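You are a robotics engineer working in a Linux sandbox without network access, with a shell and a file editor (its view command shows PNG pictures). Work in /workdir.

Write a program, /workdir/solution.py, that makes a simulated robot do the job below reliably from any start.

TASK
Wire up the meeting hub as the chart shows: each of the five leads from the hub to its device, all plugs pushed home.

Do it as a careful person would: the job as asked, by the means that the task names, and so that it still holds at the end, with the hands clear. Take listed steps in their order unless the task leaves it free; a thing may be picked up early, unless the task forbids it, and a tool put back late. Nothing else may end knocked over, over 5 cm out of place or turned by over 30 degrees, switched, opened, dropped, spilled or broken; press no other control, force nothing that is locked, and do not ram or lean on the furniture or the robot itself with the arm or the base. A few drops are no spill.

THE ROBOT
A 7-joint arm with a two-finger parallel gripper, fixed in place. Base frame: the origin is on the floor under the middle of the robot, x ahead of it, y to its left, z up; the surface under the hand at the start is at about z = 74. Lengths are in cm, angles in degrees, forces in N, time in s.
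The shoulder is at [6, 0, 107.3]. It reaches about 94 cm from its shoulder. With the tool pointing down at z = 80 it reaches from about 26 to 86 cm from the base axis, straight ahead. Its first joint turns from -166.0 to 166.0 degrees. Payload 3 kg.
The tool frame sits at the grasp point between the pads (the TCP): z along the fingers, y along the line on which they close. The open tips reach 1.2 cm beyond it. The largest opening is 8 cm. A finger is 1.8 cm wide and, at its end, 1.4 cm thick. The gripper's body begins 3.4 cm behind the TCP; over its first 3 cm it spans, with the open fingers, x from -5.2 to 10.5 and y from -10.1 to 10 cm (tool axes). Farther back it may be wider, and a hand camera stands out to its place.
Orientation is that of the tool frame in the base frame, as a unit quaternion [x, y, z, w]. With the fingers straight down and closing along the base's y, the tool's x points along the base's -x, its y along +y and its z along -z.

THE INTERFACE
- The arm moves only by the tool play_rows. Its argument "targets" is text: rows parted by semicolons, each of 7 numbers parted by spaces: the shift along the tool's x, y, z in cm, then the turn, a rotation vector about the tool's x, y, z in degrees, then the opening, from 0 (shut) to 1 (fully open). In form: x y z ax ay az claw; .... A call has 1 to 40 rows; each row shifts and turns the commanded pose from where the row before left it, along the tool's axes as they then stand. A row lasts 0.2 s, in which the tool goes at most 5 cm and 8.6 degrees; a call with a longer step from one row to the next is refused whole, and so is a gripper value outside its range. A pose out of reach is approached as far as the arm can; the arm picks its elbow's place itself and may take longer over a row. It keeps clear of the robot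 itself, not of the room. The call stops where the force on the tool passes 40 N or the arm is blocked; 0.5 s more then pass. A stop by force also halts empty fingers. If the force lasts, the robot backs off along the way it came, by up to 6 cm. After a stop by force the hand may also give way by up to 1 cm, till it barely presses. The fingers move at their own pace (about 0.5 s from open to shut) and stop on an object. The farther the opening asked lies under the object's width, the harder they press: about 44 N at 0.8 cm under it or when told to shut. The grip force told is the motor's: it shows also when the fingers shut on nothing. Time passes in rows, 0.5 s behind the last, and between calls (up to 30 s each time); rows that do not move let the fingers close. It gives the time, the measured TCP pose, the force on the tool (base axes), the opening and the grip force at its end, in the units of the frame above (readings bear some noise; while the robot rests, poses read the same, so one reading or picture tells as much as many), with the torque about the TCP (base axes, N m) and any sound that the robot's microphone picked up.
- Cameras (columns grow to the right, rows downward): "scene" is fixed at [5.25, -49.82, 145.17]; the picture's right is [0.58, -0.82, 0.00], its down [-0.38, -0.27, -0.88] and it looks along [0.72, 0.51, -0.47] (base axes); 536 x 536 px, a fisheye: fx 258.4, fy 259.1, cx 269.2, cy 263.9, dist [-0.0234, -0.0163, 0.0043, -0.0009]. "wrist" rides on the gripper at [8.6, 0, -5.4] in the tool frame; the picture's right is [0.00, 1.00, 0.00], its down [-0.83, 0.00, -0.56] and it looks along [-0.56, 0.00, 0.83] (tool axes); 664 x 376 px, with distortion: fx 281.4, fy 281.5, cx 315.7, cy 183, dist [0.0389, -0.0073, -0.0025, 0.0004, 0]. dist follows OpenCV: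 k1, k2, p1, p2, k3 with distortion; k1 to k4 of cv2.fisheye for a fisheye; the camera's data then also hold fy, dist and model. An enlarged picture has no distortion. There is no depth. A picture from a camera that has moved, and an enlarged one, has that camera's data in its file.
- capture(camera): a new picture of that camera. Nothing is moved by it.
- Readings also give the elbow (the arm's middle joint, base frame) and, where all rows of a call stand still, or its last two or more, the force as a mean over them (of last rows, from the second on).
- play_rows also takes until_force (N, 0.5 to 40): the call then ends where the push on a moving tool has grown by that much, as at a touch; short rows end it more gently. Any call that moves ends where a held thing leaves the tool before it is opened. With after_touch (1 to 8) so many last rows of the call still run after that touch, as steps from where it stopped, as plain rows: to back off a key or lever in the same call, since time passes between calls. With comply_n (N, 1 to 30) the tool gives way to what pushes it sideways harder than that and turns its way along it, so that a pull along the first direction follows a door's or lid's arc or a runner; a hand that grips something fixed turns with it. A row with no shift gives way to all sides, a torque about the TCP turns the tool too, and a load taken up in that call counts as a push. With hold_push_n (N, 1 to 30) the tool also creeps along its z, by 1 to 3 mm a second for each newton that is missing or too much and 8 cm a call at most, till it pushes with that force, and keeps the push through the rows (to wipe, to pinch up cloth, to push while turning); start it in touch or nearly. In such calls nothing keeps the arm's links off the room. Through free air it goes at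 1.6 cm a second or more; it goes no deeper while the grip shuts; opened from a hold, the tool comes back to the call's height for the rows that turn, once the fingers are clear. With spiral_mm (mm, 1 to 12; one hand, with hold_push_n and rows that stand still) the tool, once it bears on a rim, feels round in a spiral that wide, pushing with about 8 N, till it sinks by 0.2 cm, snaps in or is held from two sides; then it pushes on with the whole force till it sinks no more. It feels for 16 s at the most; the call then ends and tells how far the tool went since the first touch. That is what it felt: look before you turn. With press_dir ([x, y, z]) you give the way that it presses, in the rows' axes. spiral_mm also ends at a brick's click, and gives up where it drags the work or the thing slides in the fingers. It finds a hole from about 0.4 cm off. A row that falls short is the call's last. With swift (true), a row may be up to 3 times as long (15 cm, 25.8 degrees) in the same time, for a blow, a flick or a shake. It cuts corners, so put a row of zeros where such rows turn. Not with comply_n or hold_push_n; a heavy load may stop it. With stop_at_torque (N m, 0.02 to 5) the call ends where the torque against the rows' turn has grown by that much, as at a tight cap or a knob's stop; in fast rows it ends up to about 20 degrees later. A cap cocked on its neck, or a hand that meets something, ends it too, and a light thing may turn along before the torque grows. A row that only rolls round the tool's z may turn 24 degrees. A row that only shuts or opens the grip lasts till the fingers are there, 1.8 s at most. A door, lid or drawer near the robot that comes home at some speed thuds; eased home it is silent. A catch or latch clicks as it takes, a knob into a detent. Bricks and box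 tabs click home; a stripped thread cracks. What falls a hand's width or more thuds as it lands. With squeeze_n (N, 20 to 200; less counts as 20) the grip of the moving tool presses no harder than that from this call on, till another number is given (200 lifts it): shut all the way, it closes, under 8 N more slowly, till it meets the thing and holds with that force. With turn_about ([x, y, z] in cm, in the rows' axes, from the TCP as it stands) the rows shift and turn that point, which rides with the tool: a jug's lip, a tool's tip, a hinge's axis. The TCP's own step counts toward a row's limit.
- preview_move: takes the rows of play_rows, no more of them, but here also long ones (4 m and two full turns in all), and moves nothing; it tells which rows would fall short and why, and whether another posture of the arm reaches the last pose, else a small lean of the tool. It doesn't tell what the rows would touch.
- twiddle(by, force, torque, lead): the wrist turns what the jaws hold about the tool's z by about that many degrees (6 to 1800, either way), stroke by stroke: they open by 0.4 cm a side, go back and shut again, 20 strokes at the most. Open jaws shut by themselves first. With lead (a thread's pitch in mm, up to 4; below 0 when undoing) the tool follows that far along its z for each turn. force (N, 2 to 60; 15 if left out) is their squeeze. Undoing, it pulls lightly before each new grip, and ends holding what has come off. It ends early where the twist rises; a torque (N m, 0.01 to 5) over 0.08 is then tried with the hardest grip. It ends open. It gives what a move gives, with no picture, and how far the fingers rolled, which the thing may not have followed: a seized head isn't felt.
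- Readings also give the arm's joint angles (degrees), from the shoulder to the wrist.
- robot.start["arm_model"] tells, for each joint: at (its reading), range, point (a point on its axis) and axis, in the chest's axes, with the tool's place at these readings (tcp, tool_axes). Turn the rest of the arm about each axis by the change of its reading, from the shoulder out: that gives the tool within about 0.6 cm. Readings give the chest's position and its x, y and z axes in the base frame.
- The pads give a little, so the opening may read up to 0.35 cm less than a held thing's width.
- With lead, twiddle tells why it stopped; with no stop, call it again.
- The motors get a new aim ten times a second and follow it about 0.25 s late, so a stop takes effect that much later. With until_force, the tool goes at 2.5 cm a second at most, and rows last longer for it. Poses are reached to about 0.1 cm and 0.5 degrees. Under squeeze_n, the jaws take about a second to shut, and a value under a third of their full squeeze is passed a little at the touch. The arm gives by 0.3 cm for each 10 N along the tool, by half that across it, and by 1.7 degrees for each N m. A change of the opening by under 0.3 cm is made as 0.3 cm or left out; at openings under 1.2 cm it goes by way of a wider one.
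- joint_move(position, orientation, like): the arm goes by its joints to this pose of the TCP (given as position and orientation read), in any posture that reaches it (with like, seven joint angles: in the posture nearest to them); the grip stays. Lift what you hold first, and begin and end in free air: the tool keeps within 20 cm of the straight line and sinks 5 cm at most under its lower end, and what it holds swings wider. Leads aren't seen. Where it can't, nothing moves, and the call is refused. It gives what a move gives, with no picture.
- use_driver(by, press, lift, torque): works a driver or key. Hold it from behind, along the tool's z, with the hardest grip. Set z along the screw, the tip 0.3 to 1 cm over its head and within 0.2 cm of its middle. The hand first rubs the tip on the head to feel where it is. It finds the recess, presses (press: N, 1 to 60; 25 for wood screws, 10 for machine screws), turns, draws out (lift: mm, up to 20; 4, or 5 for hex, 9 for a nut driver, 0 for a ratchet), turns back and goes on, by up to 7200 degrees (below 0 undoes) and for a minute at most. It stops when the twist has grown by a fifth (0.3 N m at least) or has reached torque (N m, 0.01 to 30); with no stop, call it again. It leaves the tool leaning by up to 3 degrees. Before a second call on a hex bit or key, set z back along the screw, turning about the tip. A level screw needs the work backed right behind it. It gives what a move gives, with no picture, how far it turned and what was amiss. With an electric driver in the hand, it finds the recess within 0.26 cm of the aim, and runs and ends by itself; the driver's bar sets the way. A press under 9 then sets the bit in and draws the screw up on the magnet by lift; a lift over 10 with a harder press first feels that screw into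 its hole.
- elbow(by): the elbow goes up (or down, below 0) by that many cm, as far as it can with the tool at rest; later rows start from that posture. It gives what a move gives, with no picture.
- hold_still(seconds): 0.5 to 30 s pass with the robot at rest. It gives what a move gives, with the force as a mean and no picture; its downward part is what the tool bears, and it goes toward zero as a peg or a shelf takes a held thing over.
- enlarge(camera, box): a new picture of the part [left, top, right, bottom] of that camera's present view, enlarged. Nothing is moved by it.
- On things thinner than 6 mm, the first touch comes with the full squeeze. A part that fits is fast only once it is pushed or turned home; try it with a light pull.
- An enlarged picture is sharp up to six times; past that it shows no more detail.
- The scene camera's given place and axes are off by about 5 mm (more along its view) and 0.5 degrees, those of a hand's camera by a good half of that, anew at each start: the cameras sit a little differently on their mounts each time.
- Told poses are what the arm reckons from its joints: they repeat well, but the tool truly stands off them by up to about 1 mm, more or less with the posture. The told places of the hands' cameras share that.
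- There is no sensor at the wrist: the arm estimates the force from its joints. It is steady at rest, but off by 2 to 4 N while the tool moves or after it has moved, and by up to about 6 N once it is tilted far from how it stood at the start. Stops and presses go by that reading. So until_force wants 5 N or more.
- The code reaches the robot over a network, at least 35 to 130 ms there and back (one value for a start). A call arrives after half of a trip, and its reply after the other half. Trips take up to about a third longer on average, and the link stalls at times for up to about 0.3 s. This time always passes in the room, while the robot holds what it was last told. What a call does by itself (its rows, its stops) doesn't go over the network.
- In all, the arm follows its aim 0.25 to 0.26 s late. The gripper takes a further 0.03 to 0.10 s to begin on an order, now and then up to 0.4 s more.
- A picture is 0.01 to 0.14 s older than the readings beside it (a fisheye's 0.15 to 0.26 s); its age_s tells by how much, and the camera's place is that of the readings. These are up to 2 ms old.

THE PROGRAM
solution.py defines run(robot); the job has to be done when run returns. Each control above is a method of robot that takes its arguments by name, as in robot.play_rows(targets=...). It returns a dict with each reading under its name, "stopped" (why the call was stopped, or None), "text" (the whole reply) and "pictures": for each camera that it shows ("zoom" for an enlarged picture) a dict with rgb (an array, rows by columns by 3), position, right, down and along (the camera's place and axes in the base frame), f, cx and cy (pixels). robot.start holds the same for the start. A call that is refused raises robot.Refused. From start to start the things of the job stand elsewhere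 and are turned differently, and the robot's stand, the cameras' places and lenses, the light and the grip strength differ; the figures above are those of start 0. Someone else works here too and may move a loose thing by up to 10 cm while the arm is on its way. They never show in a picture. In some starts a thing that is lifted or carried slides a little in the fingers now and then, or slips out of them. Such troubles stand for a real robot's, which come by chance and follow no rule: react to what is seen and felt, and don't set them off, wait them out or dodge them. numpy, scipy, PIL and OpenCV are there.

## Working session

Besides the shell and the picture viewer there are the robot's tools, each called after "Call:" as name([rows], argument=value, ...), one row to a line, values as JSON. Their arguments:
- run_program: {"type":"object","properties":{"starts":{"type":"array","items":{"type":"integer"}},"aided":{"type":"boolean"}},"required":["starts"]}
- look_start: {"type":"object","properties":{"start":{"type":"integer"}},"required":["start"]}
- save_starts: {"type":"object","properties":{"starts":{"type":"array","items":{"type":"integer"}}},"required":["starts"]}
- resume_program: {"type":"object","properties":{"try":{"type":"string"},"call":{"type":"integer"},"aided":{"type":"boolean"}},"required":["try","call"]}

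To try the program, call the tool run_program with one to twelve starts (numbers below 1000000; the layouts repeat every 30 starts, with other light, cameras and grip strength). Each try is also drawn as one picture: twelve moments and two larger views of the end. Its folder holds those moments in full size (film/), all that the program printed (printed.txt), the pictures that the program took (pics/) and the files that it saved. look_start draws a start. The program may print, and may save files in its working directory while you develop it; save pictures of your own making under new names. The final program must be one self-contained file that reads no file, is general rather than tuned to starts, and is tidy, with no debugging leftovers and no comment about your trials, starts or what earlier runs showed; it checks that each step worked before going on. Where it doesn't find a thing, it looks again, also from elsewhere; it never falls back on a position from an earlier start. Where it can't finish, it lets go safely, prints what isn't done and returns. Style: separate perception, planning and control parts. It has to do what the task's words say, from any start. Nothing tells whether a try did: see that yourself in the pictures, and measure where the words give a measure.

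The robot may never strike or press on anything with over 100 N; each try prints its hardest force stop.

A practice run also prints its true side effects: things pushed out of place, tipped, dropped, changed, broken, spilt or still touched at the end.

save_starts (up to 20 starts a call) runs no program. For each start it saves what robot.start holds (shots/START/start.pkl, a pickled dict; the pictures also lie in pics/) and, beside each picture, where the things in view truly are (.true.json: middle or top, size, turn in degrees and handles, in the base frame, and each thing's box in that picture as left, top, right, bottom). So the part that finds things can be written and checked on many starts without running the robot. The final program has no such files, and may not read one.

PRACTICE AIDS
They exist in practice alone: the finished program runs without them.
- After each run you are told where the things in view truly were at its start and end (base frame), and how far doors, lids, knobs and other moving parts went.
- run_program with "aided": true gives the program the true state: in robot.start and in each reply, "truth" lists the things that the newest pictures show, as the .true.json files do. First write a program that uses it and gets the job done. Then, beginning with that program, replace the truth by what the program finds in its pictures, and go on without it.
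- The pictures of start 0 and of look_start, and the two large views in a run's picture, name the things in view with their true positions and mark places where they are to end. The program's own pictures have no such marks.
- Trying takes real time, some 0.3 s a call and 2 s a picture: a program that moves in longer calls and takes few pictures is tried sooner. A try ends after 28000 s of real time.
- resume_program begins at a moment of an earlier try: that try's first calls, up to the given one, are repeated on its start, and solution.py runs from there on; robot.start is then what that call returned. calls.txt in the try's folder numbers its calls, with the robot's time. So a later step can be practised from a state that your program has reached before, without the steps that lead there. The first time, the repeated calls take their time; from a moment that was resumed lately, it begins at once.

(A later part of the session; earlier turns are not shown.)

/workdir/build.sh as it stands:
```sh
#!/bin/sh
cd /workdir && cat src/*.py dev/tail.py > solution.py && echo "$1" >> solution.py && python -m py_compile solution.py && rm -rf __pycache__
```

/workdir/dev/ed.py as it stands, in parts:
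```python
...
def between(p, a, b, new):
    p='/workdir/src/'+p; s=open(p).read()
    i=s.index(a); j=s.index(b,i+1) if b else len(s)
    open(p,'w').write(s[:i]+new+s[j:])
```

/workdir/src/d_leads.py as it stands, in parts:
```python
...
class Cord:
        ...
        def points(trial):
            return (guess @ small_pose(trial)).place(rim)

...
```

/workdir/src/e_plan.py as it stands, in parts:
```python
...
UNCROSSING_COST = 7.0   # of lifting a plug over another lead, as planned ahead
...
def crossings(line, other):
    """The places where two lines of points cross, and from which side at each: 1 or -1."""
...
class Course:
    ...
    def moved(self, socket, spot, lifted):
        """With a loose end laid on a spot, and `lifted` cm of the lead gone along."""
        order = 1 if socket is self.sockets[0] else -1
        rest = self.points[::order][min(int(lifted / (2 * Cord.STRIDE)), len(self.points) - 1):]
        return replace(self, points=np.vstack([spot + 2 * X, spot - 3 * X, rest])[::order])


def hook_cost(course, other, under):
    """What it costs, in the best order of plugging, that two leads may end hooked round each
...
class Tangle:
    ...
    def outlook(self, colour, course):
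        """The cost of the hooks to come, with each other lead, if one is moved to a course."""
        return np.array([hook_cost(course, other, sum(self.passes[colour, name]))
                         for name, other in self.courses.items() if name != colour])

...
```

```bash
cd /workdir; sed -n 318,340p src/e_plan.py; cat src/f_control.py; cat dev/t20.py dev/lib.py dev/summ.py dev/tail.py dev/ed.py
```

```text
        if np.sum((lying_over > along + rear - 0.1) & (lying_over < along + front + 0.1)) > 4:
            continue
        foot = Pose(plug.place([along, 0, 0]) * [1, 1, 0], turn(Z, heading))
        half = (width / 2 + margin) / np.cos(np.radians(twist)) + abs(twist) / 45
        swept = foot.place(mirrored(area((rear - 0.2, front + 0.2),
                                         (width / 2, half + FINGER_THICKNESS + 0.15))))
        gap = CORD_WIDTH if table.read(cords, swept).sum() > 2 else 0.0
        pose = Pose(foot.at + Z * (finger_height(hold.lean) + gap), hand_axes(heading, hold.lean))
        if (abs(heading) < 115 and intrusion(pose) < -0.5 and table.read(bodies, swept).sum() < 2
                and not meets_seated_lead(table, hanging, foot, hold.lean, half)):
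            cost = (hold.cost + abs(twist) / 16 + tightness + 2.0 * (gap > 0) + 1.0 * covered
                    + max(abs(heading) - 60, 0) / 40)
            grasps.append(Grasp(pose, 2 * half, cost, gap, slide_back, hold))
    return sorted(grasps, key=lambda grasp: grasp.cost)


def seated_grasp(socket, standing_out=0.0):
    """The way to take a plug that is in its socket."""
    hold = socket.holds[0]
    pose = tool_pose_to_seat(socket.seat, hold.plug_in_tool(socket.kind))
    return Grasp(pose.shifted(-standing_out * X), socket.kind.width + 1.1, gap=CORD_WIDTH,
                 slide_back=socket.kind.tip + 2, hold=hold)


# ======================================================================================
# Control
# ======================================================================================

class Arm:
    """Moves the robot and takes its pictures, in the bench frame."""

    FULL_OPENING = 8.0
    ROW_TURN = 7.5
    ROWS_A_CALL = 40
    CORD_PULL = 8

    def __init__(self, robot):
        self.robot = robot
        self.reading = robot.start
        self.bench = Pose()             # the bench frame in the base frame
        self.mount = Pose()             # the true camera in the told camera's axes
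        self.aim = self.pose            # the commanded pose
        self.opening = self.width       # the commanded opening
        self.sounds = []
        self.linkage = Linkage(robot.start)
        self.lens = View.of(robot.start["pictures"]["wrist"])
        self.told_camera = self.pose.inverse() @ self.lens.camera
        self.move_bench(Pose(TABLE_Z * Z))

    @property
    def pose(self):
        return self.bench.inverse() @ Pose(
            np.array(self.reading["position"], float),
            Rotation.from_quat(self.reading["orientation"]).as_matrix())

    @property
    def joints(self):
        return np.array(self.reading["joint angles"], float)

    @property
    def width(self):
        return float(self.reading["gripper_width"])

    @property
    def force(self):
        return np.array(self.reading["wrist_force"], float) @ self.bench.axes

    @property
    def camera_on_tool(self):
        return self.told_camera @ self.mount

    def move_bench(self, pose):
        """Make `pose`, given in the present bench frame, the new bench frame."""
        self.bench, self.aim = self.bench @ pose, pose.inverse() @ self.aim
        self.linkage.chest = pose.inverse() @ self.linkage.chest

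    def look(self, at=None):
        """A picture from the hand camera; enlarged on the points `at` if there are any."""
        if at is None:
            picture = self._call("capture", camera="wrist")["pictures"]["wrist"]
        else:
            pixels = replace(self.lens, camera=self.pose @ self.camera_on_tool).project(at)
            size = np.array(self.lens.rgb.shape[1::-1])
            low = np.clip(pixels.min(axis=0), 0, size - 40)
            high = np.clip(pixels.max(axis=0), low + 40, size)
            picture = self._call("enlarge", camera="wrist",
                                 box=[int(v) for v in (*low, *high)])["pictures"]["zoom"]
        view = View.of(picture)
        return replace(view, camera=self.bench.inverse() @ view.camera @ self.mount)

    def _rows(self, way, step):
        rows, pose = [], self.aim
        for goal in way:
            spin = Rotation.from_matrix(pose.axes.T @ goal.axes).as_rotvec(degrees=True)
            count = max(1, int(np.ceil(max(np.linalg.norm(goal.at - pose.at) / step,
                                           np.linalg.norm(spin) / self.ROW_TURN))))
            shift = (goal.at - pose.at) / count
            for _ in range(count):
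                rows.append([*(shift @ pose.axes), *(spin / count)])
                pose = pose @ small_pose(rows[-1])
        return rows, pose

    def _text(self, rows):
        claw = float(np.clip(self.opening / self.FULL_OPENING, 0, 1))
        return "; ".join(" ".join(f"{v:.4f}" for v in (*row, claw)) for row in rows)

    def _call(self, control, **arguments):
        try:
            return getattr(self.robot, control)(**arguments)
        except self.robot.Refused as refusal:
            raise Trouble(f"{control} was refused: {refusal}") from refusal

    def _drive(self, control, **arguments):
        self.reading = self._call(control, **arguments)
        self.sounds += [line for line in self.reading["text"].splitlines()
                        if line.startswith("heard")]

    def play(self, way, step=4.0, rest=0, **options):
        """Go through poses, `step` cm a row, then `rest` rows. Tells why it stopped, or None."""
        rows, end = self._rows(way, step)
        rows += [[0.0] * 6] * rest
        for first in range(0, len(rows), self.ROWS_A_CALL):
            self._drive("play_rows", targets=self._text(rows[first:first + self.ROWS_A_CALL]),
                        **options)
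            if self.reading["stopped"]:
                self.aim = self.pose
                return self.reading["stopped"]
        self.aim = end
        return None

    def _arrive(self, goal):
        stopped = self.reading["stopped"]
        if stopped or np.linalg.norm(self.pose.at - goal.at) > 0.8:
            self.aim = self.pose
            why = stopped.split(";")[0] if stopped else "a pose was not reached"
            raise (Caught if "force" in why else Trouble)(why)
        self.aim = goal

    def move(self, *way, step=4.0, rest=1, **options):
        """Go straight through poses in free air; raises Trouble if the last isn't reached."""
        self.play(way, step, rest, **options)
        self._arrive(way[-1])

    def can_reach(self, goal, onward=()):
        return self.linkage.route(self.joints, goal, onward) is not None

    def travel(self, goal, onward=()):
        """Go by the joints to a pose in free air, from which the way `onward` is to be open."""
        route = self.linkage.route(self.joints, goal, onward)
        if route is None:
            raise Trouble("a place is out of reach")
        for joints in route:
            aim = goal if joints is route[-1] else self.linkage.pose(joints)
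            pose = self.bench @ aim
            try:
                self._drive("joint_move", position=pose.at.tolist(), like=joints.tolist(),
                            orientation=Rotation.from_matrix(pose.axes).as_quat().tolist())
            except Trouble:
                note('refused', joints.round())
                self.play([aim], rest=1, until_force=self.CORD_PULL)
            self._arrive(aim)

    def carry(self, goal):
        """Take a plug along the row till it is before a pose, slowly enough to stop when its
        cord catches."""
        self.travel(upright(self.aim))
        self.move(upright(goal), until_force=self.CORD_PULL)

    def settle(self, goal):
        """Go to a pose nearby and take out what the servos leave."""
        self.move(goal, step=1.5)
        for _ in range(2):
            miss = goal.at - self.pose.at
            if np.linalg.norm(miss) < 0.07:
                break
            self.move(self.aim.shifted(0.8 * miss))

    def grip(self, opening, **options):
        self.opening = opening
        self.play([], rest=3, **options)

# t20.py "start:round,round ..." scale : choices on recorded surveys
from cache import *
import time
ims=[];names=[]; sc=float(sys.argv[2])
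for part in sys.argv[1].split():
    s,ks=part.split(':'); ks=list(map(int,ks.split(','))) if ks else range(99)
    for k,(r,c,so,t) in enumerate(rounds(s)):
        if k>max(ks): break
        if k in ks:
            j=r.job(c); j.sockets=so; t0=time.process_time(); ends=loose_ends(t,so); print(s,k,c,end=' '); e=j.choose_end(t,ends); print('cpu %.1f'%(time.process_time()-t0))
            im=np.ascontiguousarray(draw_map(t)); tg=Tangle(t,so,ends)
            for pair in combinations(tg.courses,2):
                for p in crossings(*(tg.courses[c].points for c in pair))[0]: cv2.circle(im,tuple(map(int,map_px(t,p))),13,PAL[t.uppermost(pair,p)],2)
            cv2.circle(im,tuple(map(int,map_px(t,e.place))),30,(255,0,255),2)
            if e.detour is not None: cv2.arrowedLine(im,tuple(map(int,map_px(t,e.place))),tuple(map(int,map_px(t,e.detour))),(0,255,255),3)
            ims.append(cv2.resize(im[:,150:1080],None,fx=sc,fy=sc,interpolation=cv2.INTER_AREA)); names.append('%s@%d'%(s,c))
mont(ims,'/workdir/tmp/m.png',int(1700/(930*sc)),names)
import glob, sys, pickle, os
_ns = globals()
for _f in sorted(glob.glob('/workdir/src/*.py')):
    exec(compile(open(_f).read(), _f, 'exec'), _ns)
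sys.path.insert(0, '/workdir/dev')
from mont import mont
def load(d):
    log = sum([pickle.load(open(f, 'rb')) for f in sorted(glob.glob(d + '/log*.pkl'))], [])
    flip = 1 if os.path.exists(d + '/log.pkl') else -1
    for e in log:
        e['view'] = View(np.ascontiguousarray(cv2.imdecode(e.pop('png'), cv2.IMREAD_COLOR)[..., ::flip]), Pose(e['at'], e['axes']), e['focal'], e['centre'], e['dist'])
        e['tool'] = Pose(*e['tool']); e['bench'] = Pose(*e['bench']); e['cam'] = Pose(*e['cam']); e['mount'] = Pose(*e.get('mount', (np.zeros(3), np.eye(3))))
    return log
def rundir(s):
    return sorted(glob.glob('/workdir/runs/*_start%s' % s))[-1] if isinstance(s, int) or s.isdigit() else s
def note(*a): print(*a, end=" | ")
PAL = dict(red=(255,40,40), orange=(255,150,0), green=(0,220,0), white=(255,255,255), yellow=(240,240,0))
def draw_map(t, k=1):
    im = np.zeros(t.table.shape + (3,), np.uint8); im[t.table] = (40,50,80)
    for c, m in t.leads.items(): im[m] = PAL[c]
    return cv2.resize(im[::-1, ::-1], None, fx=k, fy=k, interpolation=cv2.INTER_NEAREST)
def map_px(t, p, k=1):
    c = (np.asarray(p)[..., :2] - t.low) / t.STEP
    return np.round((np.array(t.table.shape) - 0.5 - c)[..., ::-1] * k).astype(np.int32)
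def true_plugs(e):
    out = []
    for th in e['truth'] or []:
        if th['name'].endswith('plug'):
            c = th['name'].split()[0]; h = th['yaw'] + 90
            p = Pose(np.array(th['centre']) + direction(h) * (1.0 - LEADS[c].tip) / 2, turn(Z, h))
            out.append((c, e['bench'].inverse() @ p, th))
    return out
import re, json
def nums(s): return [float(v) for v in re.findall(r'-?\d+\.?\d*(?:e[-+]\d+)?', s)]
class Run:
    """Views of a run from its pics/ folder."""
    def __init__(s, d):
        s.d = d = rundir(d); s.notes = open(d + '/notes.txt').read().splitlines()
        m = nums(next(l for l in s.notes if 'mount' in l).split('mount')[1]); s.mount = small_pose(m[1:7])
        b = nums(next(l for l in s.notes if 'bench' in l).split('bench')[1]); s.bench = Pose(np.array(b[:3]), turn(Z, b[3]))
        moves = {int(l.split()[0]) for l in open(d + '/replies.txt')} | {int(l[1:].split()[0]) for l in s.notes if 'refused' in l}
        files = sorted(glob.glob(d + '/pics/*.png'), key=lambda f: int(os.path.basename(f).split('_')[0]))[2:]
        s.files = dict(zip([c for c in range(1, max(moves) + 5) if c not in moves], files))
        s.calls = sorted(s.files)
    def before(s, c): return max(k for k in s.calls if k <= c)
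    def view(s, c):
        f = s.files[s.before(c)]; p = json.load(open(f[:-3] + 'json')); p['rgb'] = np.ascontiguousarray(cv2.imread(f)[..., ::-1])
        v = View.of(p); return replace(v, camera=s.bench.inverse() @ v.camera @ s.mount)
    def sockets(s, c):
        ys=[40.5,25.5,11.9,7.5,3.1,-1.3,-5.7,-16.4,-26.9,-38.1]; cs='green red green red orange white yellow orange white yellow'.split()
        out=[Socket(Pose(np.array([0,y,3.2])),LEADS[k],None,2<=i<=6,k) for i,(y,k) in enumerate(zip(ys,cs))]; cur=None
        for l in s.notes:
            if l.startswith('[') and int(l[1:].split()[0])<=c:
                if ' END ' in l:
                    cur=next(o for o in out if str(o) in l)
                    if len(l.split()[-1])==10:
                        for o,f in zip(out,l.split()[-1]): o.filled=f=='1'
                if '] in ' in l: cur.filled=True
        s.cur=cur
        return out
    def table(s, c, close=True, sockets=None):
        """The map after the close look at call c."""
        i = s.calls.index(s.before(c)); t = TableMap(-60, 63, [(o.colour,o.seat.at) for o in sockets or s.sockets(c) if o.filled])
        for k in s.calls[i - 5:i]: t.add(s.view(k))
        if close: t.add(s.view(c), overrule=True)
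        return t
    def job(s, c):
        st = pickle.load(open('/workdir/shots/%d/start.pkl' % (int(s.d.split('start')[-1].split('_')[0]) % 30), 'rb'))
        class R: start = st
        j = Job(R); j.arm.move_bench(s.bench); j.arm.mount = s.mount; j.sockets = s.sockets(c)
        l = [l for l in open(s.d + '/replies.txt') if int(l.split()[0]) <= c][-1]
        j.arm.reading = dict(st, **{'joint angles': nums(l.split('joint angles')[1])[:7]})
        return j
import sys, glob, re
import numpy as np
def nums(s): return [float(v) for v in re.findall(r'-?\d+\.?\d*(?:e[-+]\d+)?', s)]
for d in sorted(glob.glob('/workdir/runs/%s*' % sys.argv[1])):
    out, seated, ins, fits = [], [], [], []
    for l in open(d + '/notes.txt'):
        if not l.startswith('['): out.append(l.strip()); continue
        c = l[1:].split()[0]; b = l.split('] ', 1)[1].strip()
        if b.startswith('END'): out.append('%s:%s%s' % (c, b.split()[2][0], 'H' if 'hub' in b else 'D') + ('?' if 'None' in b else ''))
        elif b.startswith('step') and 'plug_in' not in b: out[-1] += '~' + b.split()[1][:4]
        elif b.startswith('SNAG'): out.append('<%s SNAG>' % c)
        elif b.startswith('drag'): out[-1] += '~drag'
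        elif b.startswith('grasp') and ('lean=0,' in b or 'lean=20' in b): out[-1] += '~move'
        elif b.startswith('spiral'): out[-1] += '~spiral'
        elif b.startswith('refused'): out.append('<%s refused>' % c)
        elif b.startswith('plate None'): out[-1] += '~noplate'
        elif b.startswith('TROUBLE'): out.append('<%s %s>' % (c, b[8:60].replace('the force on the tool', 'F')))
        elif b.startswith('seated'): seated.append(nums(b)[:4])
        elif b.startswith('fit'): fits.append(nums(b)[0])
        elif b.startswith('in '): ins.append(nums(b)[0]); out[-1] += '+'
        elif b.startswith(('wall', 'Trace')): out.append(b)
    if len(out) > 70: out = out[:30] + ['...'] + out[-5:]
    s = np.array(seated).reshape(-1, 4)
    print(d.split('/')[-1], ' '.join(out), '| seated %d x %.2f..%.2f sh %.2f' % (len(s), s[-10:, 0].min(), s[-10:, 0].max(), s[-10:, 3].min()) if len(s) else '', 'fit %.2f' % min(fits or [0]))


# ---- development recorder (not part of the final program)
import pickle as _pickle, sys as _sys, traceback as _tb, time as _time
_LOG, _NOTES, _TAG, _STATE = [], open('notes.txt', 'w'), [''], {'calls': 0, 't': 0}
def note(*a):
    print('[%d %.0fs]' % (_STATE['calls'], _STATE['t']), *a, file=_NOTES, flush=True)
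def tag(t): _TAG[0] = t
_look = Arm.look
def _logged_look(self, at=None):
    v = _look(self, at)
    _LOG.append(dict(png=cv2.imencode('.jpg', v.rgb[..., ::-1], [cv2.IMWRITE_JPEG_QUALITY, 96, cv2.IMWRITE_JPEG_SAMPLING_FACTOR, cv2.IMWRITE_JPEG_SAMPLING_FACTOR_444])[1], at=v.camera.at, axes=v.camera.axes, focal=v.focal, centre=v.centre, dist=v.distortion,
                     name=_TAG[0] or _sys._getframe(1).f_code.co_name, tool=(self.pose.at, self.pose.axes), width=self.width, bench=(self.bench.at, self.bench.axes),
                     cam=(self.camera_on_tool.at, self.camera_on_tool.axes), truth=_STATE.get('truth'), call=_STATE['calls'], mount=(self.mount.at, self.mount.axes), joints=self.reading['joint angles']))
    return v

class _Robot:
    def __init__(s, r): s._r = r; s.start = r.start; s.Refused = r.Refused
    def __getattr__(s, name):
        f = getattr(s._r, name)
        def g(**k):
            _STATE['calls'] += 1
            r = f(**k)
            _STATE['t'] = r.get('t', _STATE['t'])
            if 'truth' in r: _STATE['truth'] = r['truth']
            if name not in ('capture', 'enlarge'):
                print(_STATE['calls'], name, {a: b for a, b in k.items() if a not in ('targets', 'position', 'orientation', 'like')}, k.get('targets', '').count(';') + 1, '|', ' | '.join(l for l in r['text'].split('\n') if not l.startswith(('chest', 'elbow', 'orient', 'ft_'))), file=_CALLS, flush=True)
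            return r
        return g
_CALLS = open('replies.txt', 'w')
_run = run
def run(robot):
    t0 = _time.time()
    try: _run(_Robot(robot))
    except Exception: note(_tb.format_exc()); print('CRASH', _tb.format_exc()[-300:])
    finally:
        note('wall', round(_time.time() - t0), 'cpu', round(_time.process_time()))
_print = print
def print(*a, **k):
    if k or not str(a[0]).startswith('Trouble'): _print(*a, **k)
def sub(p, *pairs):
    p='/workdir/src/'+p; s=open(p).read()
    for a,b in zip(pairs[::2],pairs[1::2]):
        assert s.count(a)==1,(p,a,s.count(a))
        s=s.replace(a,b)
    open(p,'w').write(s)
def between(p, a, b, new):
    p='/workdir/src/'+p; s=open(p).read()
    i=s.index(a); j=s.index(b,i+1) if b else len(s)
    open(p,'w').write(s[:i]+new+s[j:])
```

```bash
cd /workdir; cat src/d_leads.py; ls runs | tail -30
```

```text
# ======================================================================================
# Perception: leads and plugs
# ======================================================================================

def sort_colours(rgb, seen):
    """Masks of the bare table and of each lead's colour in a picture of the table top.

    Colours are taken relative to the table round about, which cancels shadows and colour cast.
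    """
    rgb = rgb.astype(np.float32) + 1
    relative = rgb / np.median(rgb[seen], axis=0).astype(np.float32)
    light = relative.mean(axis=2)
    bare = seen & (np.ptp(relative, axis=2) < 0.22 * light) & (light > 0.4) & (light < 1.7)
    weight = cv2.blur(bare.astype(np.float32), (41, 41)) + 1e-3
    relative /= ((cv2.blur(light * bare, (41, 41)) + 1e-3) / weight)[..., None]
    hue, chroma, peak = hue_of(relative), np.ptp(relative, axis=2), relative.max(axis=2)
    white = (relative.min(axis=2) > 1.15) & (peak > 1.6) & (chroma < 0.55 * peak)
    warm = ~white & (chroma > 0.65) & (chroma > 0.45 * peak)
    masks = {"red": warm & (hue > -20) & (hue <= 13),
             "orange": warm & (hue > 13) & (hue <= 30),
             "yellow": warm & (hue > 30) & (hue <= 60),
             "green": (chroma > 0.27) & (hue > 80) & (hue < 150),
             "white": white}
    return bare, {colour: mask & seen for colour, mask in masks.items()}


def without_specks(mask, least_cells):
    _, labels, stats, _ = cv2.connectedComponentsWithStats(mask.astype(np.uint8))
    return mask & (stats[:, cv2.CC_STAT_AREA] >= least_cells)[labels]


def disc(radius):
    return cv2.getStructuringElement(cv2.MORPH_ELLIPSE, (2 * radius + 1, 2 * radius + 1))


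def morphed(mask, operation, radius):
    return cv2.morphologyEx(mask.astype(np.uint8), operation, disc(radius)).astype(bool)


def without_glints(masks):
    """The leads' masks, with small spots of another colour given to the lead they lie on."""
    solid = {colour: without_specks(mask, 80) for colour, mask in masks.items()}
    spots = np.any([masks[colour] & ~solid[colour] for colour in masks], axis=0)
    glints = {colour: spots & morphed(solid[colour], cv2.MORPH_CLOSE, 6) for colour in masks}
    anywhere = np.any(list(glints.values()), axis=0)
    return {colour: (mask & ~anywhere) | glints[colour] for colour, mask in masks.items()}


def beside_fingers(view, points):
    """Which points the open fingers don't hide."""
    q = view.camera.local(points)
    return (q[..., 1] < 0.24 * q[..., 2]) | (np.abs(q[..., 0]) < 0.3 * q[..., 2])


class TableMap:
    """The table before the sockets as seen from above, with a mask for each lead."""

    STEP = 0.1
    HEIGHT = 0.5        # of the plane that the pictures are laid on
    OVERHANG = 12.0     # so far from a seated plug, its cord hangs higher than a loose plug

    def __init__(self, right, left, seats, depth=33.0):
        """`seats` are the colours and places of the plugs that sit in sockets."""
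        self.low, self.seats = np.array([-depth, right]), seats
        xs, ys = np.arange(-depth, -0.15, self.STEP), np.arange(right, left, self.STEP)
        self.points = np.stack(np.meshgrid(xs, ys, [self.HEIGHT], indexing="ij"), -1)[:, :, 0]
        shape = self.points.shape[:2]
        self.aside = np.full(shape, np.inf)     # how far from the side each cell was seen
        self.bare, self.table = np.zeros(shape, bool), np.zeros(shape, bool)
        self.leads = {colour: np.zeros(shape, bool) for colour in COLOURS}
        self.hanging = np.zeros(shape, bool)    # the leads where they are above the table

    def add(self, view, overrule=False):
        """Take what a view shows more squarely than those before it, or all that it shows."""
        seen = view.sees(self.points) & beside_fingers(view, self.points)
        aside = np.abs(self.points[..., 1] - view.camera.at[1])
        better = seen & (overrule | (aside < self.aside))
        if not better.any():
            return
        bare, masks = sort_colours(view.sample(view.rgb, self.points), seen)
        self.aside[better], self.bare[better] = aside[better], bare[better]
        cells = np.argwhere(without_specks(morphed(self.bare, cv2.MORPH_OPEN, 3), 400))
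        if len(cells):
            self.table = cv2.fillConvexPoly(np.zeros(seen.shape, np.uint8), cv2.convexHull(
                cells[:, ::-1].astype(np.int32)), 1).astype(bool)
        for colour, mask in without_glints(masks).items():
            self.leads[colour][better] = without_specks(mask & self.table, 12)[better]
        self.hanging[:] = False
        for colour, seat in self.seats:
            self.hanging |= self._hanging_from(colour, seat)

    def _hanging_from(self, colour, seat):
        apart = np.hypot(self.points[..., 0] - seat[0], self.points[..., 1] - seat[1])
        lead = self.leads[colour] & (apart < self.OVERHANG)
        _, labels = cv2.connectedComponents(
            np.uint8(morphed(lead, cv2.MORPH_DILATE, 8) | (apart < 1)))
        return lead & (labels == labels.flat[np.argmin(apart)])

    def others(self, colour):
        return np.any([mask for name, mask in self.leads.items() if name != colour], axis=0)

    def uppermost(self, colours, place):
        """Of two leads that cross at a place, the one on top: it is seen there in one piece."""
        around = patch(place, X, Y, (1.7, 1.7), self.STEP)

        def largest_piece(colour):
            mask = np.uint8(self.read(self.leads[colour], around) > 0.5) & disc(8)
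            return cv2.connectedComponentsWithStats(mask)[2][1:, cv2.CC_STAT_AREA].max(initial=0)

        return max(colours, key=largest_piece)

    def read(self, layer, points):
        """A layer's values at points; zero outside the map."""
        cells = (np.asarray(points)[..., :2] - self.low) / self.STEP
        return ndimage.map_coordinates(np.asarray(layer, np.float32), np.moveaxis(cells, -1, 0),
                                       order=1)


def area(along, across, step=0.15):
    """Points that fill a level rectangle, given by its two ranges."""
    xs, ys = (np.linspace(a, b, int(round((b - a) / step)) + 1) for a, b in (along, across))
    return np.stack(np.meshgrid(xs, ys, [0.0]), -1).reshape(-1, 3)


def mirrored(points):
    return np.vstack([points, points * [1, -1, 1]])


def plug_template(kind, slack):
    """Points round the middle of a plug's body, and what its colour counts at each."""
    half, side = BODY_LENGTH / 2, kind.width / 2
    parts = [(area((-half + 0.1, half - 0.1), (-side + 0.1, side - 0.1), 0.25), 1.0),
             (mirrored(area((-half, half), (side + slack / 2, side + slack / 2 + 0.3), 0.3)), -0.6),
             (area((half + slack, half + slack + 0.9), (-side, side), 0.3), -0.6),
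             (mirrored(area((-half - slack - 0.5, -half - slack), (0.6, side + 0.1), 0.2)), -0.15),
             (area((-half - 2.0, -half - 0.4), (0, 0), 0.2), 0.2)]
    return (np.vstack([points for points, _ in parts]),
            np.concatenate([np.full(len(points), w / len(points)) for points, w in parts]))


def find_plugs(table, colour, slack):
    """Poses of the plugs of one colour, the clearest first. A plug's pose lies in the middle of
    its body, with x toward the tip. `slack` allows for the slant of the pictures."""
    kind, own, others = LEADS[colour], table.leads[colour], table.others(colour)
    points, weights = plug_template(kind, slack)
    covered = others & morphed(own, cv2.MORPH_CLOSE, 5)
    layer = cv2.GaussianBlur(np.float32(own | covered), (0, 0), 1.0)
    thick = cv2.blur(layer, (11, 11)) > 0.72

    def scores(places, heading):
        return table.read(layer, places[..., None, :] + points @ turn(Z, heading).T) @ weights

    places, headings, plugs = table.points[::2, ::2][thick[::2, ::2]], np.arange(0, 360, 10), []
    rough = np.array([scores(places, heading) for heading in headings])
    while len(plugs) < 3 and rough.size and rough.max() > 0.6:
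        row, column = np.unravel_index(np.argmax(rough), rough.shape)
        start = np.r_[places[column, :2], headings[row]]
        best = minimize(lambda n: -scores(np.r_[n[:2], 0], n[2]), start, method="Nelder-Mead",
                        options={"initial_simplex": start + np.diag([0.2, 0.2, 5, 0])[:, :3],
                                 "xatol": 0.02, "fatol": 1e-3})
        if -best.fun > 0.78:
            plugs.append(Pose(np.r_[best.x[:2], kind.height / 2], turn(Z, best.x[2])))
        for tried, radius in ((start, 0.5), (best.x, 1.3)):
            rough[:, np.linalg.norm(places[:, :2] - tried[:2], axis=1) < radius] = 0
    return [plug for i, plug in enumerate(plugs)
            if not any(np.all(np.abs(p.local(plug.at)[:2]) < (3, 1)) for p in plugs[:i])]


class Cord:
    """Follows one lead on a map: straight on at crossings, under other leads, over short gaps."""

    STRIDE = 0.25

    def __init__(self, table, colour):
        self.table, self.mask = table, without_specks(table.leads[colour], 40)
        self.own, others = (np.minimum(cv2.GaussianBlur(np.float32(mask), (0, 0), 2.0) / 0.7, 1)
                            for mask in (self.mask, table.others(colour)))
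        self.likely = np.maximum(self.own, 0.5 * others)

    def follow(self, place, heading):
        """Points along the lead, from a place on it onward."""
        kinks, bends = np.reshape(np.meshgrid(range(-24, 25, 6), range(-28, 29, 4)), (2, -1, 1))
        turns = kinks + bends * self.STRIDE * np.arange(14)
        way = [place * [1, 1, 0]]
        for _ in range(130):
            angles = np.radians(heading + turns)
            arcs = way[-1] + self.STRIDE * np.cumsum(
                np.stack([np.cos(angles), np.sin(angles), 0 * angles], axis=-1), axis=1)
            best = np.argmax(self.table.read(self.likely, arcs).mean(axis=1, keepdims=True)
                             - np.abs(kinks) / 250 - np.abs(bends) / 200)
            if self.table.read(self.own, arcs[best, 1:]).max() < 0.5:
                break
            way.append(arcs[best, 1])
            heading += turns[best, 1]
        return np.array(way)

    def strands(self):
        """The separate stretches of the lead, each from end to end."""
        cells, strands = self.table.points[::2, ::2][self.mask[::2, ::2]] * [1, 1, 0], []
        while len(cells):
            around = cells[np.linalg.norm(cells - cells[0], axis=1) < 1.3]
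            middle = around.mean(axis=0)
            heading = heading_of(np.linalg.svd(around - middle)[2][0])
            way = np.vstack([self.follow(middle, heading + 180)[:0:-1], self.follow(middle, heading)])
            covered = KDTree(np.vstack([way, cells[0]])).query(cells)[0] < 1.3
            if covered.sum() > 45:
                strands.append(way)
            cells = cells[~covered]
        return strands

    def tips(self):
        """The places where the lead ends or is lost from sight."""
        strands, tips = self.strands(), []
        for way in strands:
            for tip in way[[0, -1]]:
                passed = [point for other in strands if other is not way for point in other[8:-8]]
                if all(np.linalg.norm(tip - point) > 1.5 for point in passed + tips):
                    tips.append(tip)
        return tips

    def way_from(self, place, plug=None):
        """Points along the lead from a plug, or from the part nearest to `place`, onward."""
        if plug:
            return self.follow(place, plug.heading + 180)
        way = min(self.strands(), key=lambda s: KDTree(s).query(place)[0], default=place[None])
        nearest = KDTree(way).query(place)[1]
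        return max(way[nearest:], way[nearest::-1], key=len)


def plug_corners(kind):
    """Points on the rounded corners of a plug's body, in the plug's own axes."""
    radius = 0.24
    signs = np.array([[x, y, z] for x in (-1, 1) for y in (-1, 1) for z in (-1, 1)])
    ball = np.array([turn(Z, a) @ turn(Y, -b) @ X for a in (0, 30, 60, 90) for b in (0, 30, 60, 90)])
    core = np.array([BODY_LENGTH, kind.width, kind.height]) / 2 - radius
    return (signs[:, None] * (core + radius * ball)).reshape(-1, 3)


def colour_image(view, colour):
    """An image that is bright where a view shows one lead's colour."""
    red, green, blue = np.moveaxis(cv2.GaussianBlur(np.float32(view.rgb), (0, 0), 0.8), 2, 0)
    if colour == "white":
        return np.sqrt(np.minimum(red, blue))
    lead = green - (red + blue) / 2 if colour == "green" else red - blue
    return 100 * np.maximum(lead, 0) / (red + green + blue + 35)


def fit_plug(view, image, kind, guess, spread):
    """Fit a plug's body to its outline. `spread` tells how far it may be from `guess`, in
    shifts along and turns about its own axes. Gives the pose and the share of outline found."""
    corners, pixels_per_cm = plug_corners(kind), view.focal[0] / view.camera.local(guess.at)[2]

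    def outline(numbers):
        pixels = view.project((guess @ small_pose(numbers)).place(corners))
        ring = ConvexHull(pixels).vertices
        ring = np.r_[ring, ring[0]]
        sides = np.diff(pixels[ring], axis=0)
        run = np.r_[0, np.cumsum(np.linalg.norm(sides, axis=1))]
        stations = np.linspace(0, run[-1], 120, endpoint=False)
        rim = np.column_stack([np.interp(stations, run, corners[ring, k]) for k in range(3)])

        def points(trial):
            return (guess @ small_pose(trial)).place(rim)

        tangents = sides[np.searchsorted(run, stations, side="right") - 1]
        return points, outward_normals(tangents, view.project(points(numbers)))

    numbers, share = fit_outline(view, image, outline, np.zeros(6), np.array(spread),
                                 np.maximum(np.array([0.18, 0.08, 0.04]) * pixels_per_cm, 3))
    return guess @ small_pose(numbers), share


def find_held_plug(views, colour, guess):
    """The pose of a plug between the fingers, which may have slid from `guess`; None if it isn't
    there. The views differ only in what is behind the plug, so what they share is the plug."""
    image, best = np.min([colour_image(view, colour) for view in views], axis=0), (None, 0.37)
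    for slides in (product((0, -0.2, 0.2), (0,)), product((0, -0.4, 0.4, -0.7), (0, -5, 5, -10, 10))):
        for up, pitch in slides:
            plug, share = fit_plug(views[0], image, LEADS[colour],
                                   guess @ small_pose([0, 0, up, 0, pitch, 0]),
                                   [0.04, 0.2, 0.2, 0.7, 1.0, 0.7])
            score = share - 0.008 * abs(lean_for(plug) - lean_for(guess))
            best = max(best, (plug, score), key=lambda fit: fit[1])
        if best[1] > 0.52:
            break
    note('fit', round(best[1], 2))
    return best[0]


def gap_of_seated_plug(view, colour, seat):
    """How far a plug stands out of its socket, seen from above; None if no plug is there."""
    image, kind = colour_image(view, colour), LEADS[colour]
    fits = [fit_plug(view, image, kind, seat.shifted(-out * X), [0.4, 0.3, 0.05, 0.5, 0.5, 1.0])
            for out in np.arange(0, kind.tip, 0.3)]
    plug, share = max(fits, key=lambda fit: fit[1])
    top = patch(plug.at + kind.height / 2 * Z, X, Y, (BODY_LENGTH, 3 * kind.width), 0.1)
    left, middle, right = (np.median(part) for part in np.array_split(view.sample(image, top), 3))
    note('seated', colour, seat.local(plug.at).round(2), round(share, 2), np.round([left, middle, right], 1))
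    if share > 0.5 and middle > 1.2 * max(left, right) + 2:
        return -float(seat.local(plug.at)[0])
    return None
017_start227
017_start233
017_start238
018_start240
018_start241
018_start242
018_start248
018_start252
018_start254
018_start257
018_start259
018_start260
018_start262
018_start263
018_start268
019_start0
019_start1
019_start252
020_start272
020_start273
020_start274
020_start275
020_start276
020_start277
020_start279
020_start280
020_start281
020_start282
020_start283
020_start285
```

```bash
cd /workdir/dev; cat cache.py; cat > /tmp/e.py <<'EOF'
import sys; sys.path.insert(0,'/workdir/dev')
from ed import *
between('e_plan.py','    def outlook(self, colour, course):','    def plugging_cost', '''    def outlook(self, colour, course):
        """The cost of the hooks to come, with each other lead, if one is moved to a course."""
        return np.array([hook_cost(course, other, sum(self.passes[colour, name]))
                         for name, other in self.courses.items() if name != colour])

    def meetings(self, colour, course):
        """How often a lead on a course crosses each other lead."""
        return np.array([len(crossings(course.points, other.points)[1])
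                         for name, other in self.courses.items() if name != colour])

''')
between('e_plan.py','        now = self.outlook(colour, course)\n','        return min(choices, key', '''        hooks, meetings = self.outlook(colour, course), self.meetings(colour, course)
        for spot, cost in spots if hooks.max() >= UNCROSSING_COST else []:
            ways = [course.moved(end.socket, spot, lifted) for lifted in (24, 14)]
            if cost < UNCROSSING_COST + 3 and ways[0].points[0, 1] > ways[0].points[-1, 1] + 3:
                saving = min(np.minimum(hooks - self.outlook(colour, way),
                                        hooks * (self.meetings(colour, way) < meetings)).sum()
                             for way in ways)
                choices += [(spot, cost - saving)] if saving > UNCROSSING_COST / 2 else []
''')
EOF
python /tmp/e.py; timeout 500 python t20.py "240:0,1,2,3 259:0,1,2,3,4 275:0,1,2,3,4,5,6,7,8" 0.45
```

```text
# cache survey maps of runs: cache.py 018 020
from lib import *
from multiprocessing import Pool
def pack(t): return dict(leads={c:np.packbits(m) for c,m in t.leads.items()},table=np.packbits(t.table),hanging=np.packbits(t.hanging),bare=np.packbits(t.bare))
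def unpack(d,sockets):
    t=TableMap(-60,63,[(o.colour,o.seat.at) for o in sockets if o.filled]); sh=t.table.shape
    u=lambda b:np.unpackbits(b)[:sh[0]*sh[1]].reshape(sh).astype(bool)
    t.leads={c:u(b) for c,b in d['leads'].items()}; t.table=u(d['table']); t.hanging=u(d['hanging']); t.bare=u(d['bare']); return t
def do(d):
    if os.path.exists(d+'/maps.pkl') or 'END' not in open(d+'/notes.txt').read(): return
    r=Run(d); out={}
    for l in [l for l in r.notes if ' END ' in l]:
        c=int(l[1:].split()[0]); out[c]=pack(r.table(c,False))
    pickle.dump(out,open(d+'/maps.pkl','wb'))
def rounds(s):
    r=Run(s)
    for c,d in pickle.load(open(r.d+'/maps.pkl','rb')).items():
        so=r.sockets(c); yield r,c,so,unpack(d,so)
if __name__=='__main__':
    cv2.setNumThreads(1)
    with Pool(6) as p: p.map(do,sum([sorted(glob.glob('/workdir/runs/%s_*'%a)) for a in sys.argv[1:]],[]),1)
240 0 62 tangle w<g+ | yD -2.2 oH -0.5 oD 1.7 yH 2.2 wD 4.0 rH 6.9 gD 7.2 rD 8.6 gH 16.1 wH 17.5 | cpu 5.8
240 1 99 tangle w<g+ | oH -0.5 wD -0.1 yH 1.3 oD 1.8 rH 6.9 rD 8.6 gD 8.7 gH 16.1 wH 17.5 | cpu 5.6
240 2 140 tangle o<w+- w<g+ | gH[-14.  16.] -5.2 oH 1.5 yH 2.6 oD 3.6 rD 8.6 gD 8.7 rH 9.0 gH 11.0 wH 12.4 | cpu 3.9
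240 3 166 tangle o<w+- w<g+ | gH[-14.  16.] -5.2 oH 1.5 yH 2.6 oD 3.6 gD 6.7 rH 7.1 rD 8.6 gH 11.0 wH 12.5 | cpu 4.0
259 0 66 tangle g<r+- w<g+ | rH -2.1 yH -1.4 oH -1.1 yD -0.9 oD 0.5 rD 9.1 gD 11.6 wD 12.0 gH 17.1 wH 23.2 | cpu 4.8
259 1 93 tangle g<r+- w<g+ | yH -1.4 oH -1.1 yD -0.9 oD 0.5 rH 3.9 rD 8.9 gD 11.6 wD 12.0 gH 17.1 wH 23.2 | cpu 4.9
259 2 134 tangle g<r+- w<g+ | yH -1.4 yD -0.9 oD 0.1 rH 3.9 rD 8.9 gD 11.6 wD 12.0 gH 17.1 wH 18.2 | cpu 4.7
259 3 175 tangle g<r+- o<y- w<g+ | yD -1.1 oD 0.6 rH 3.9 wD 7.0 rD 8.9 gD 11.6 gH 17.1 wH 18.2 | cpu 4.5
259 4 218 tangle g<r+- o<w+- o<y- w<g+ y<w+ | gH[-18.  12.] -5.6 yD -0.9 oD 1.6 gD 8.5 rD 8.6 rH 9.7 wH 11.2 gH 12.6 | cpu 4.3
275 0 76 tangle r<g- g<r- w<g+ g<w+ | wH[-19.  25.] -8.8 yD -0.9 oD 0.0 yH 1.8 wD 3.4 oH 6.6 gD 7.7 wH 8.8 gH 9.8 rD 11.9 rH 12.2 | cpu 6.9
275 1 116 tangle w<g+ g<w+ | wH[-8. 20.] -4.7 yD -0.9 oD 0.0 yH 2.0 wD 3.4 rD 5.6 oH 6.6 wH 8.8 gH 9.2 rH 10.8 | cpu 3.7
275 2 154 tangle w<g+ g<w+ | wH[-8. 20.] -4.7 oD 0.0 yH 0.4 wD 3.4 rD 5.6 oH 7.6 wH 8.7 gH 9.2 rH 10.7 | cpu 3.7
275 3 195 tangle w<g+ g<w+ | wH[-8. 20.] -4.7 yH 0.4 wD 3.4 rD 5.6 oH 5.9 wH 8.9 gH 9.2 rH 10.6 | cpu 3.6
275 4 232 tangle o<y- w<g+ g<w+ | wH[-8. 20.] -4.7 wD -0.4 rD 5.6 oH 7.0 wH 8.9 gH 9.2 rH 10.8 | cpu 3.3
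275 5 275 tangle o<w+- o<y- w<g+ g<w+ y<w+ | oH 1.7 rD 5.6 wH 6.7 gH 12.2 rH 12.3 | cpu 0.7
275 6 314 tangle o<w+- o<y- w<g+ g<w+ y<w+ | rD 5.6 wH 6.7 gH 12.2 rH 13.0 | cpu 0.6
275 7 340 tangle o<y- w<g+ g<w+ y<w+ | wH[-16.  13.] -8.0 rH 4.1 rD 5.6 wH 7.8 gH 11.7 | cpu 1.9
275 8 370 tangle o<w+- o<y- w<g+ g<w+ y<w+ | rH 2.7 rD 5.6 wH 8.1 gH 9.0 | cpu 1.3
```

View /workdir/tmp/m.png

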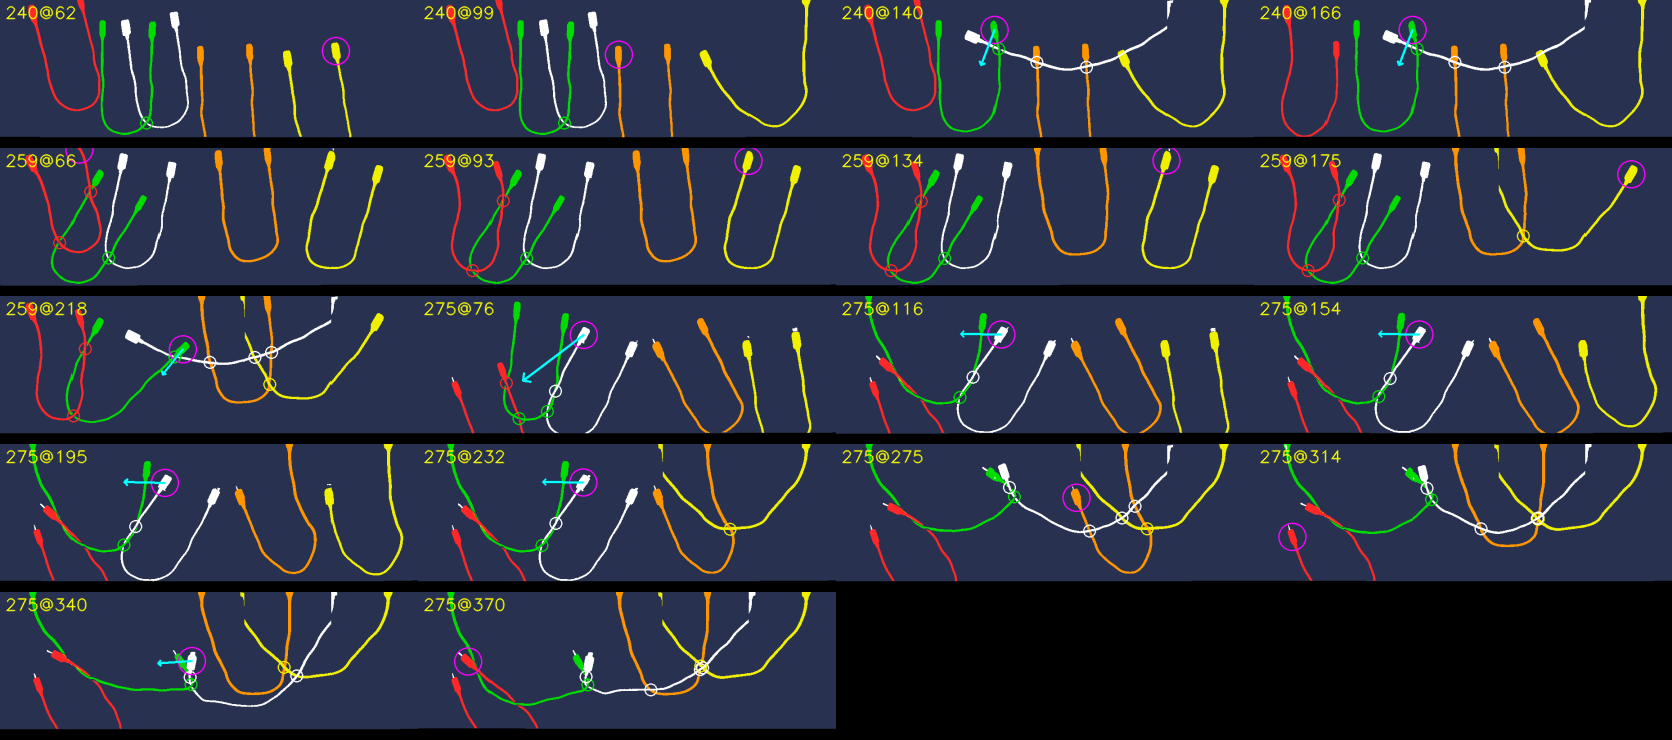

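```bash
cd /workdir; ./build.sh "Job.MOST_ROUNDS = 28"; cp -r src tmp/src_v19
```

```text
(no output)
```

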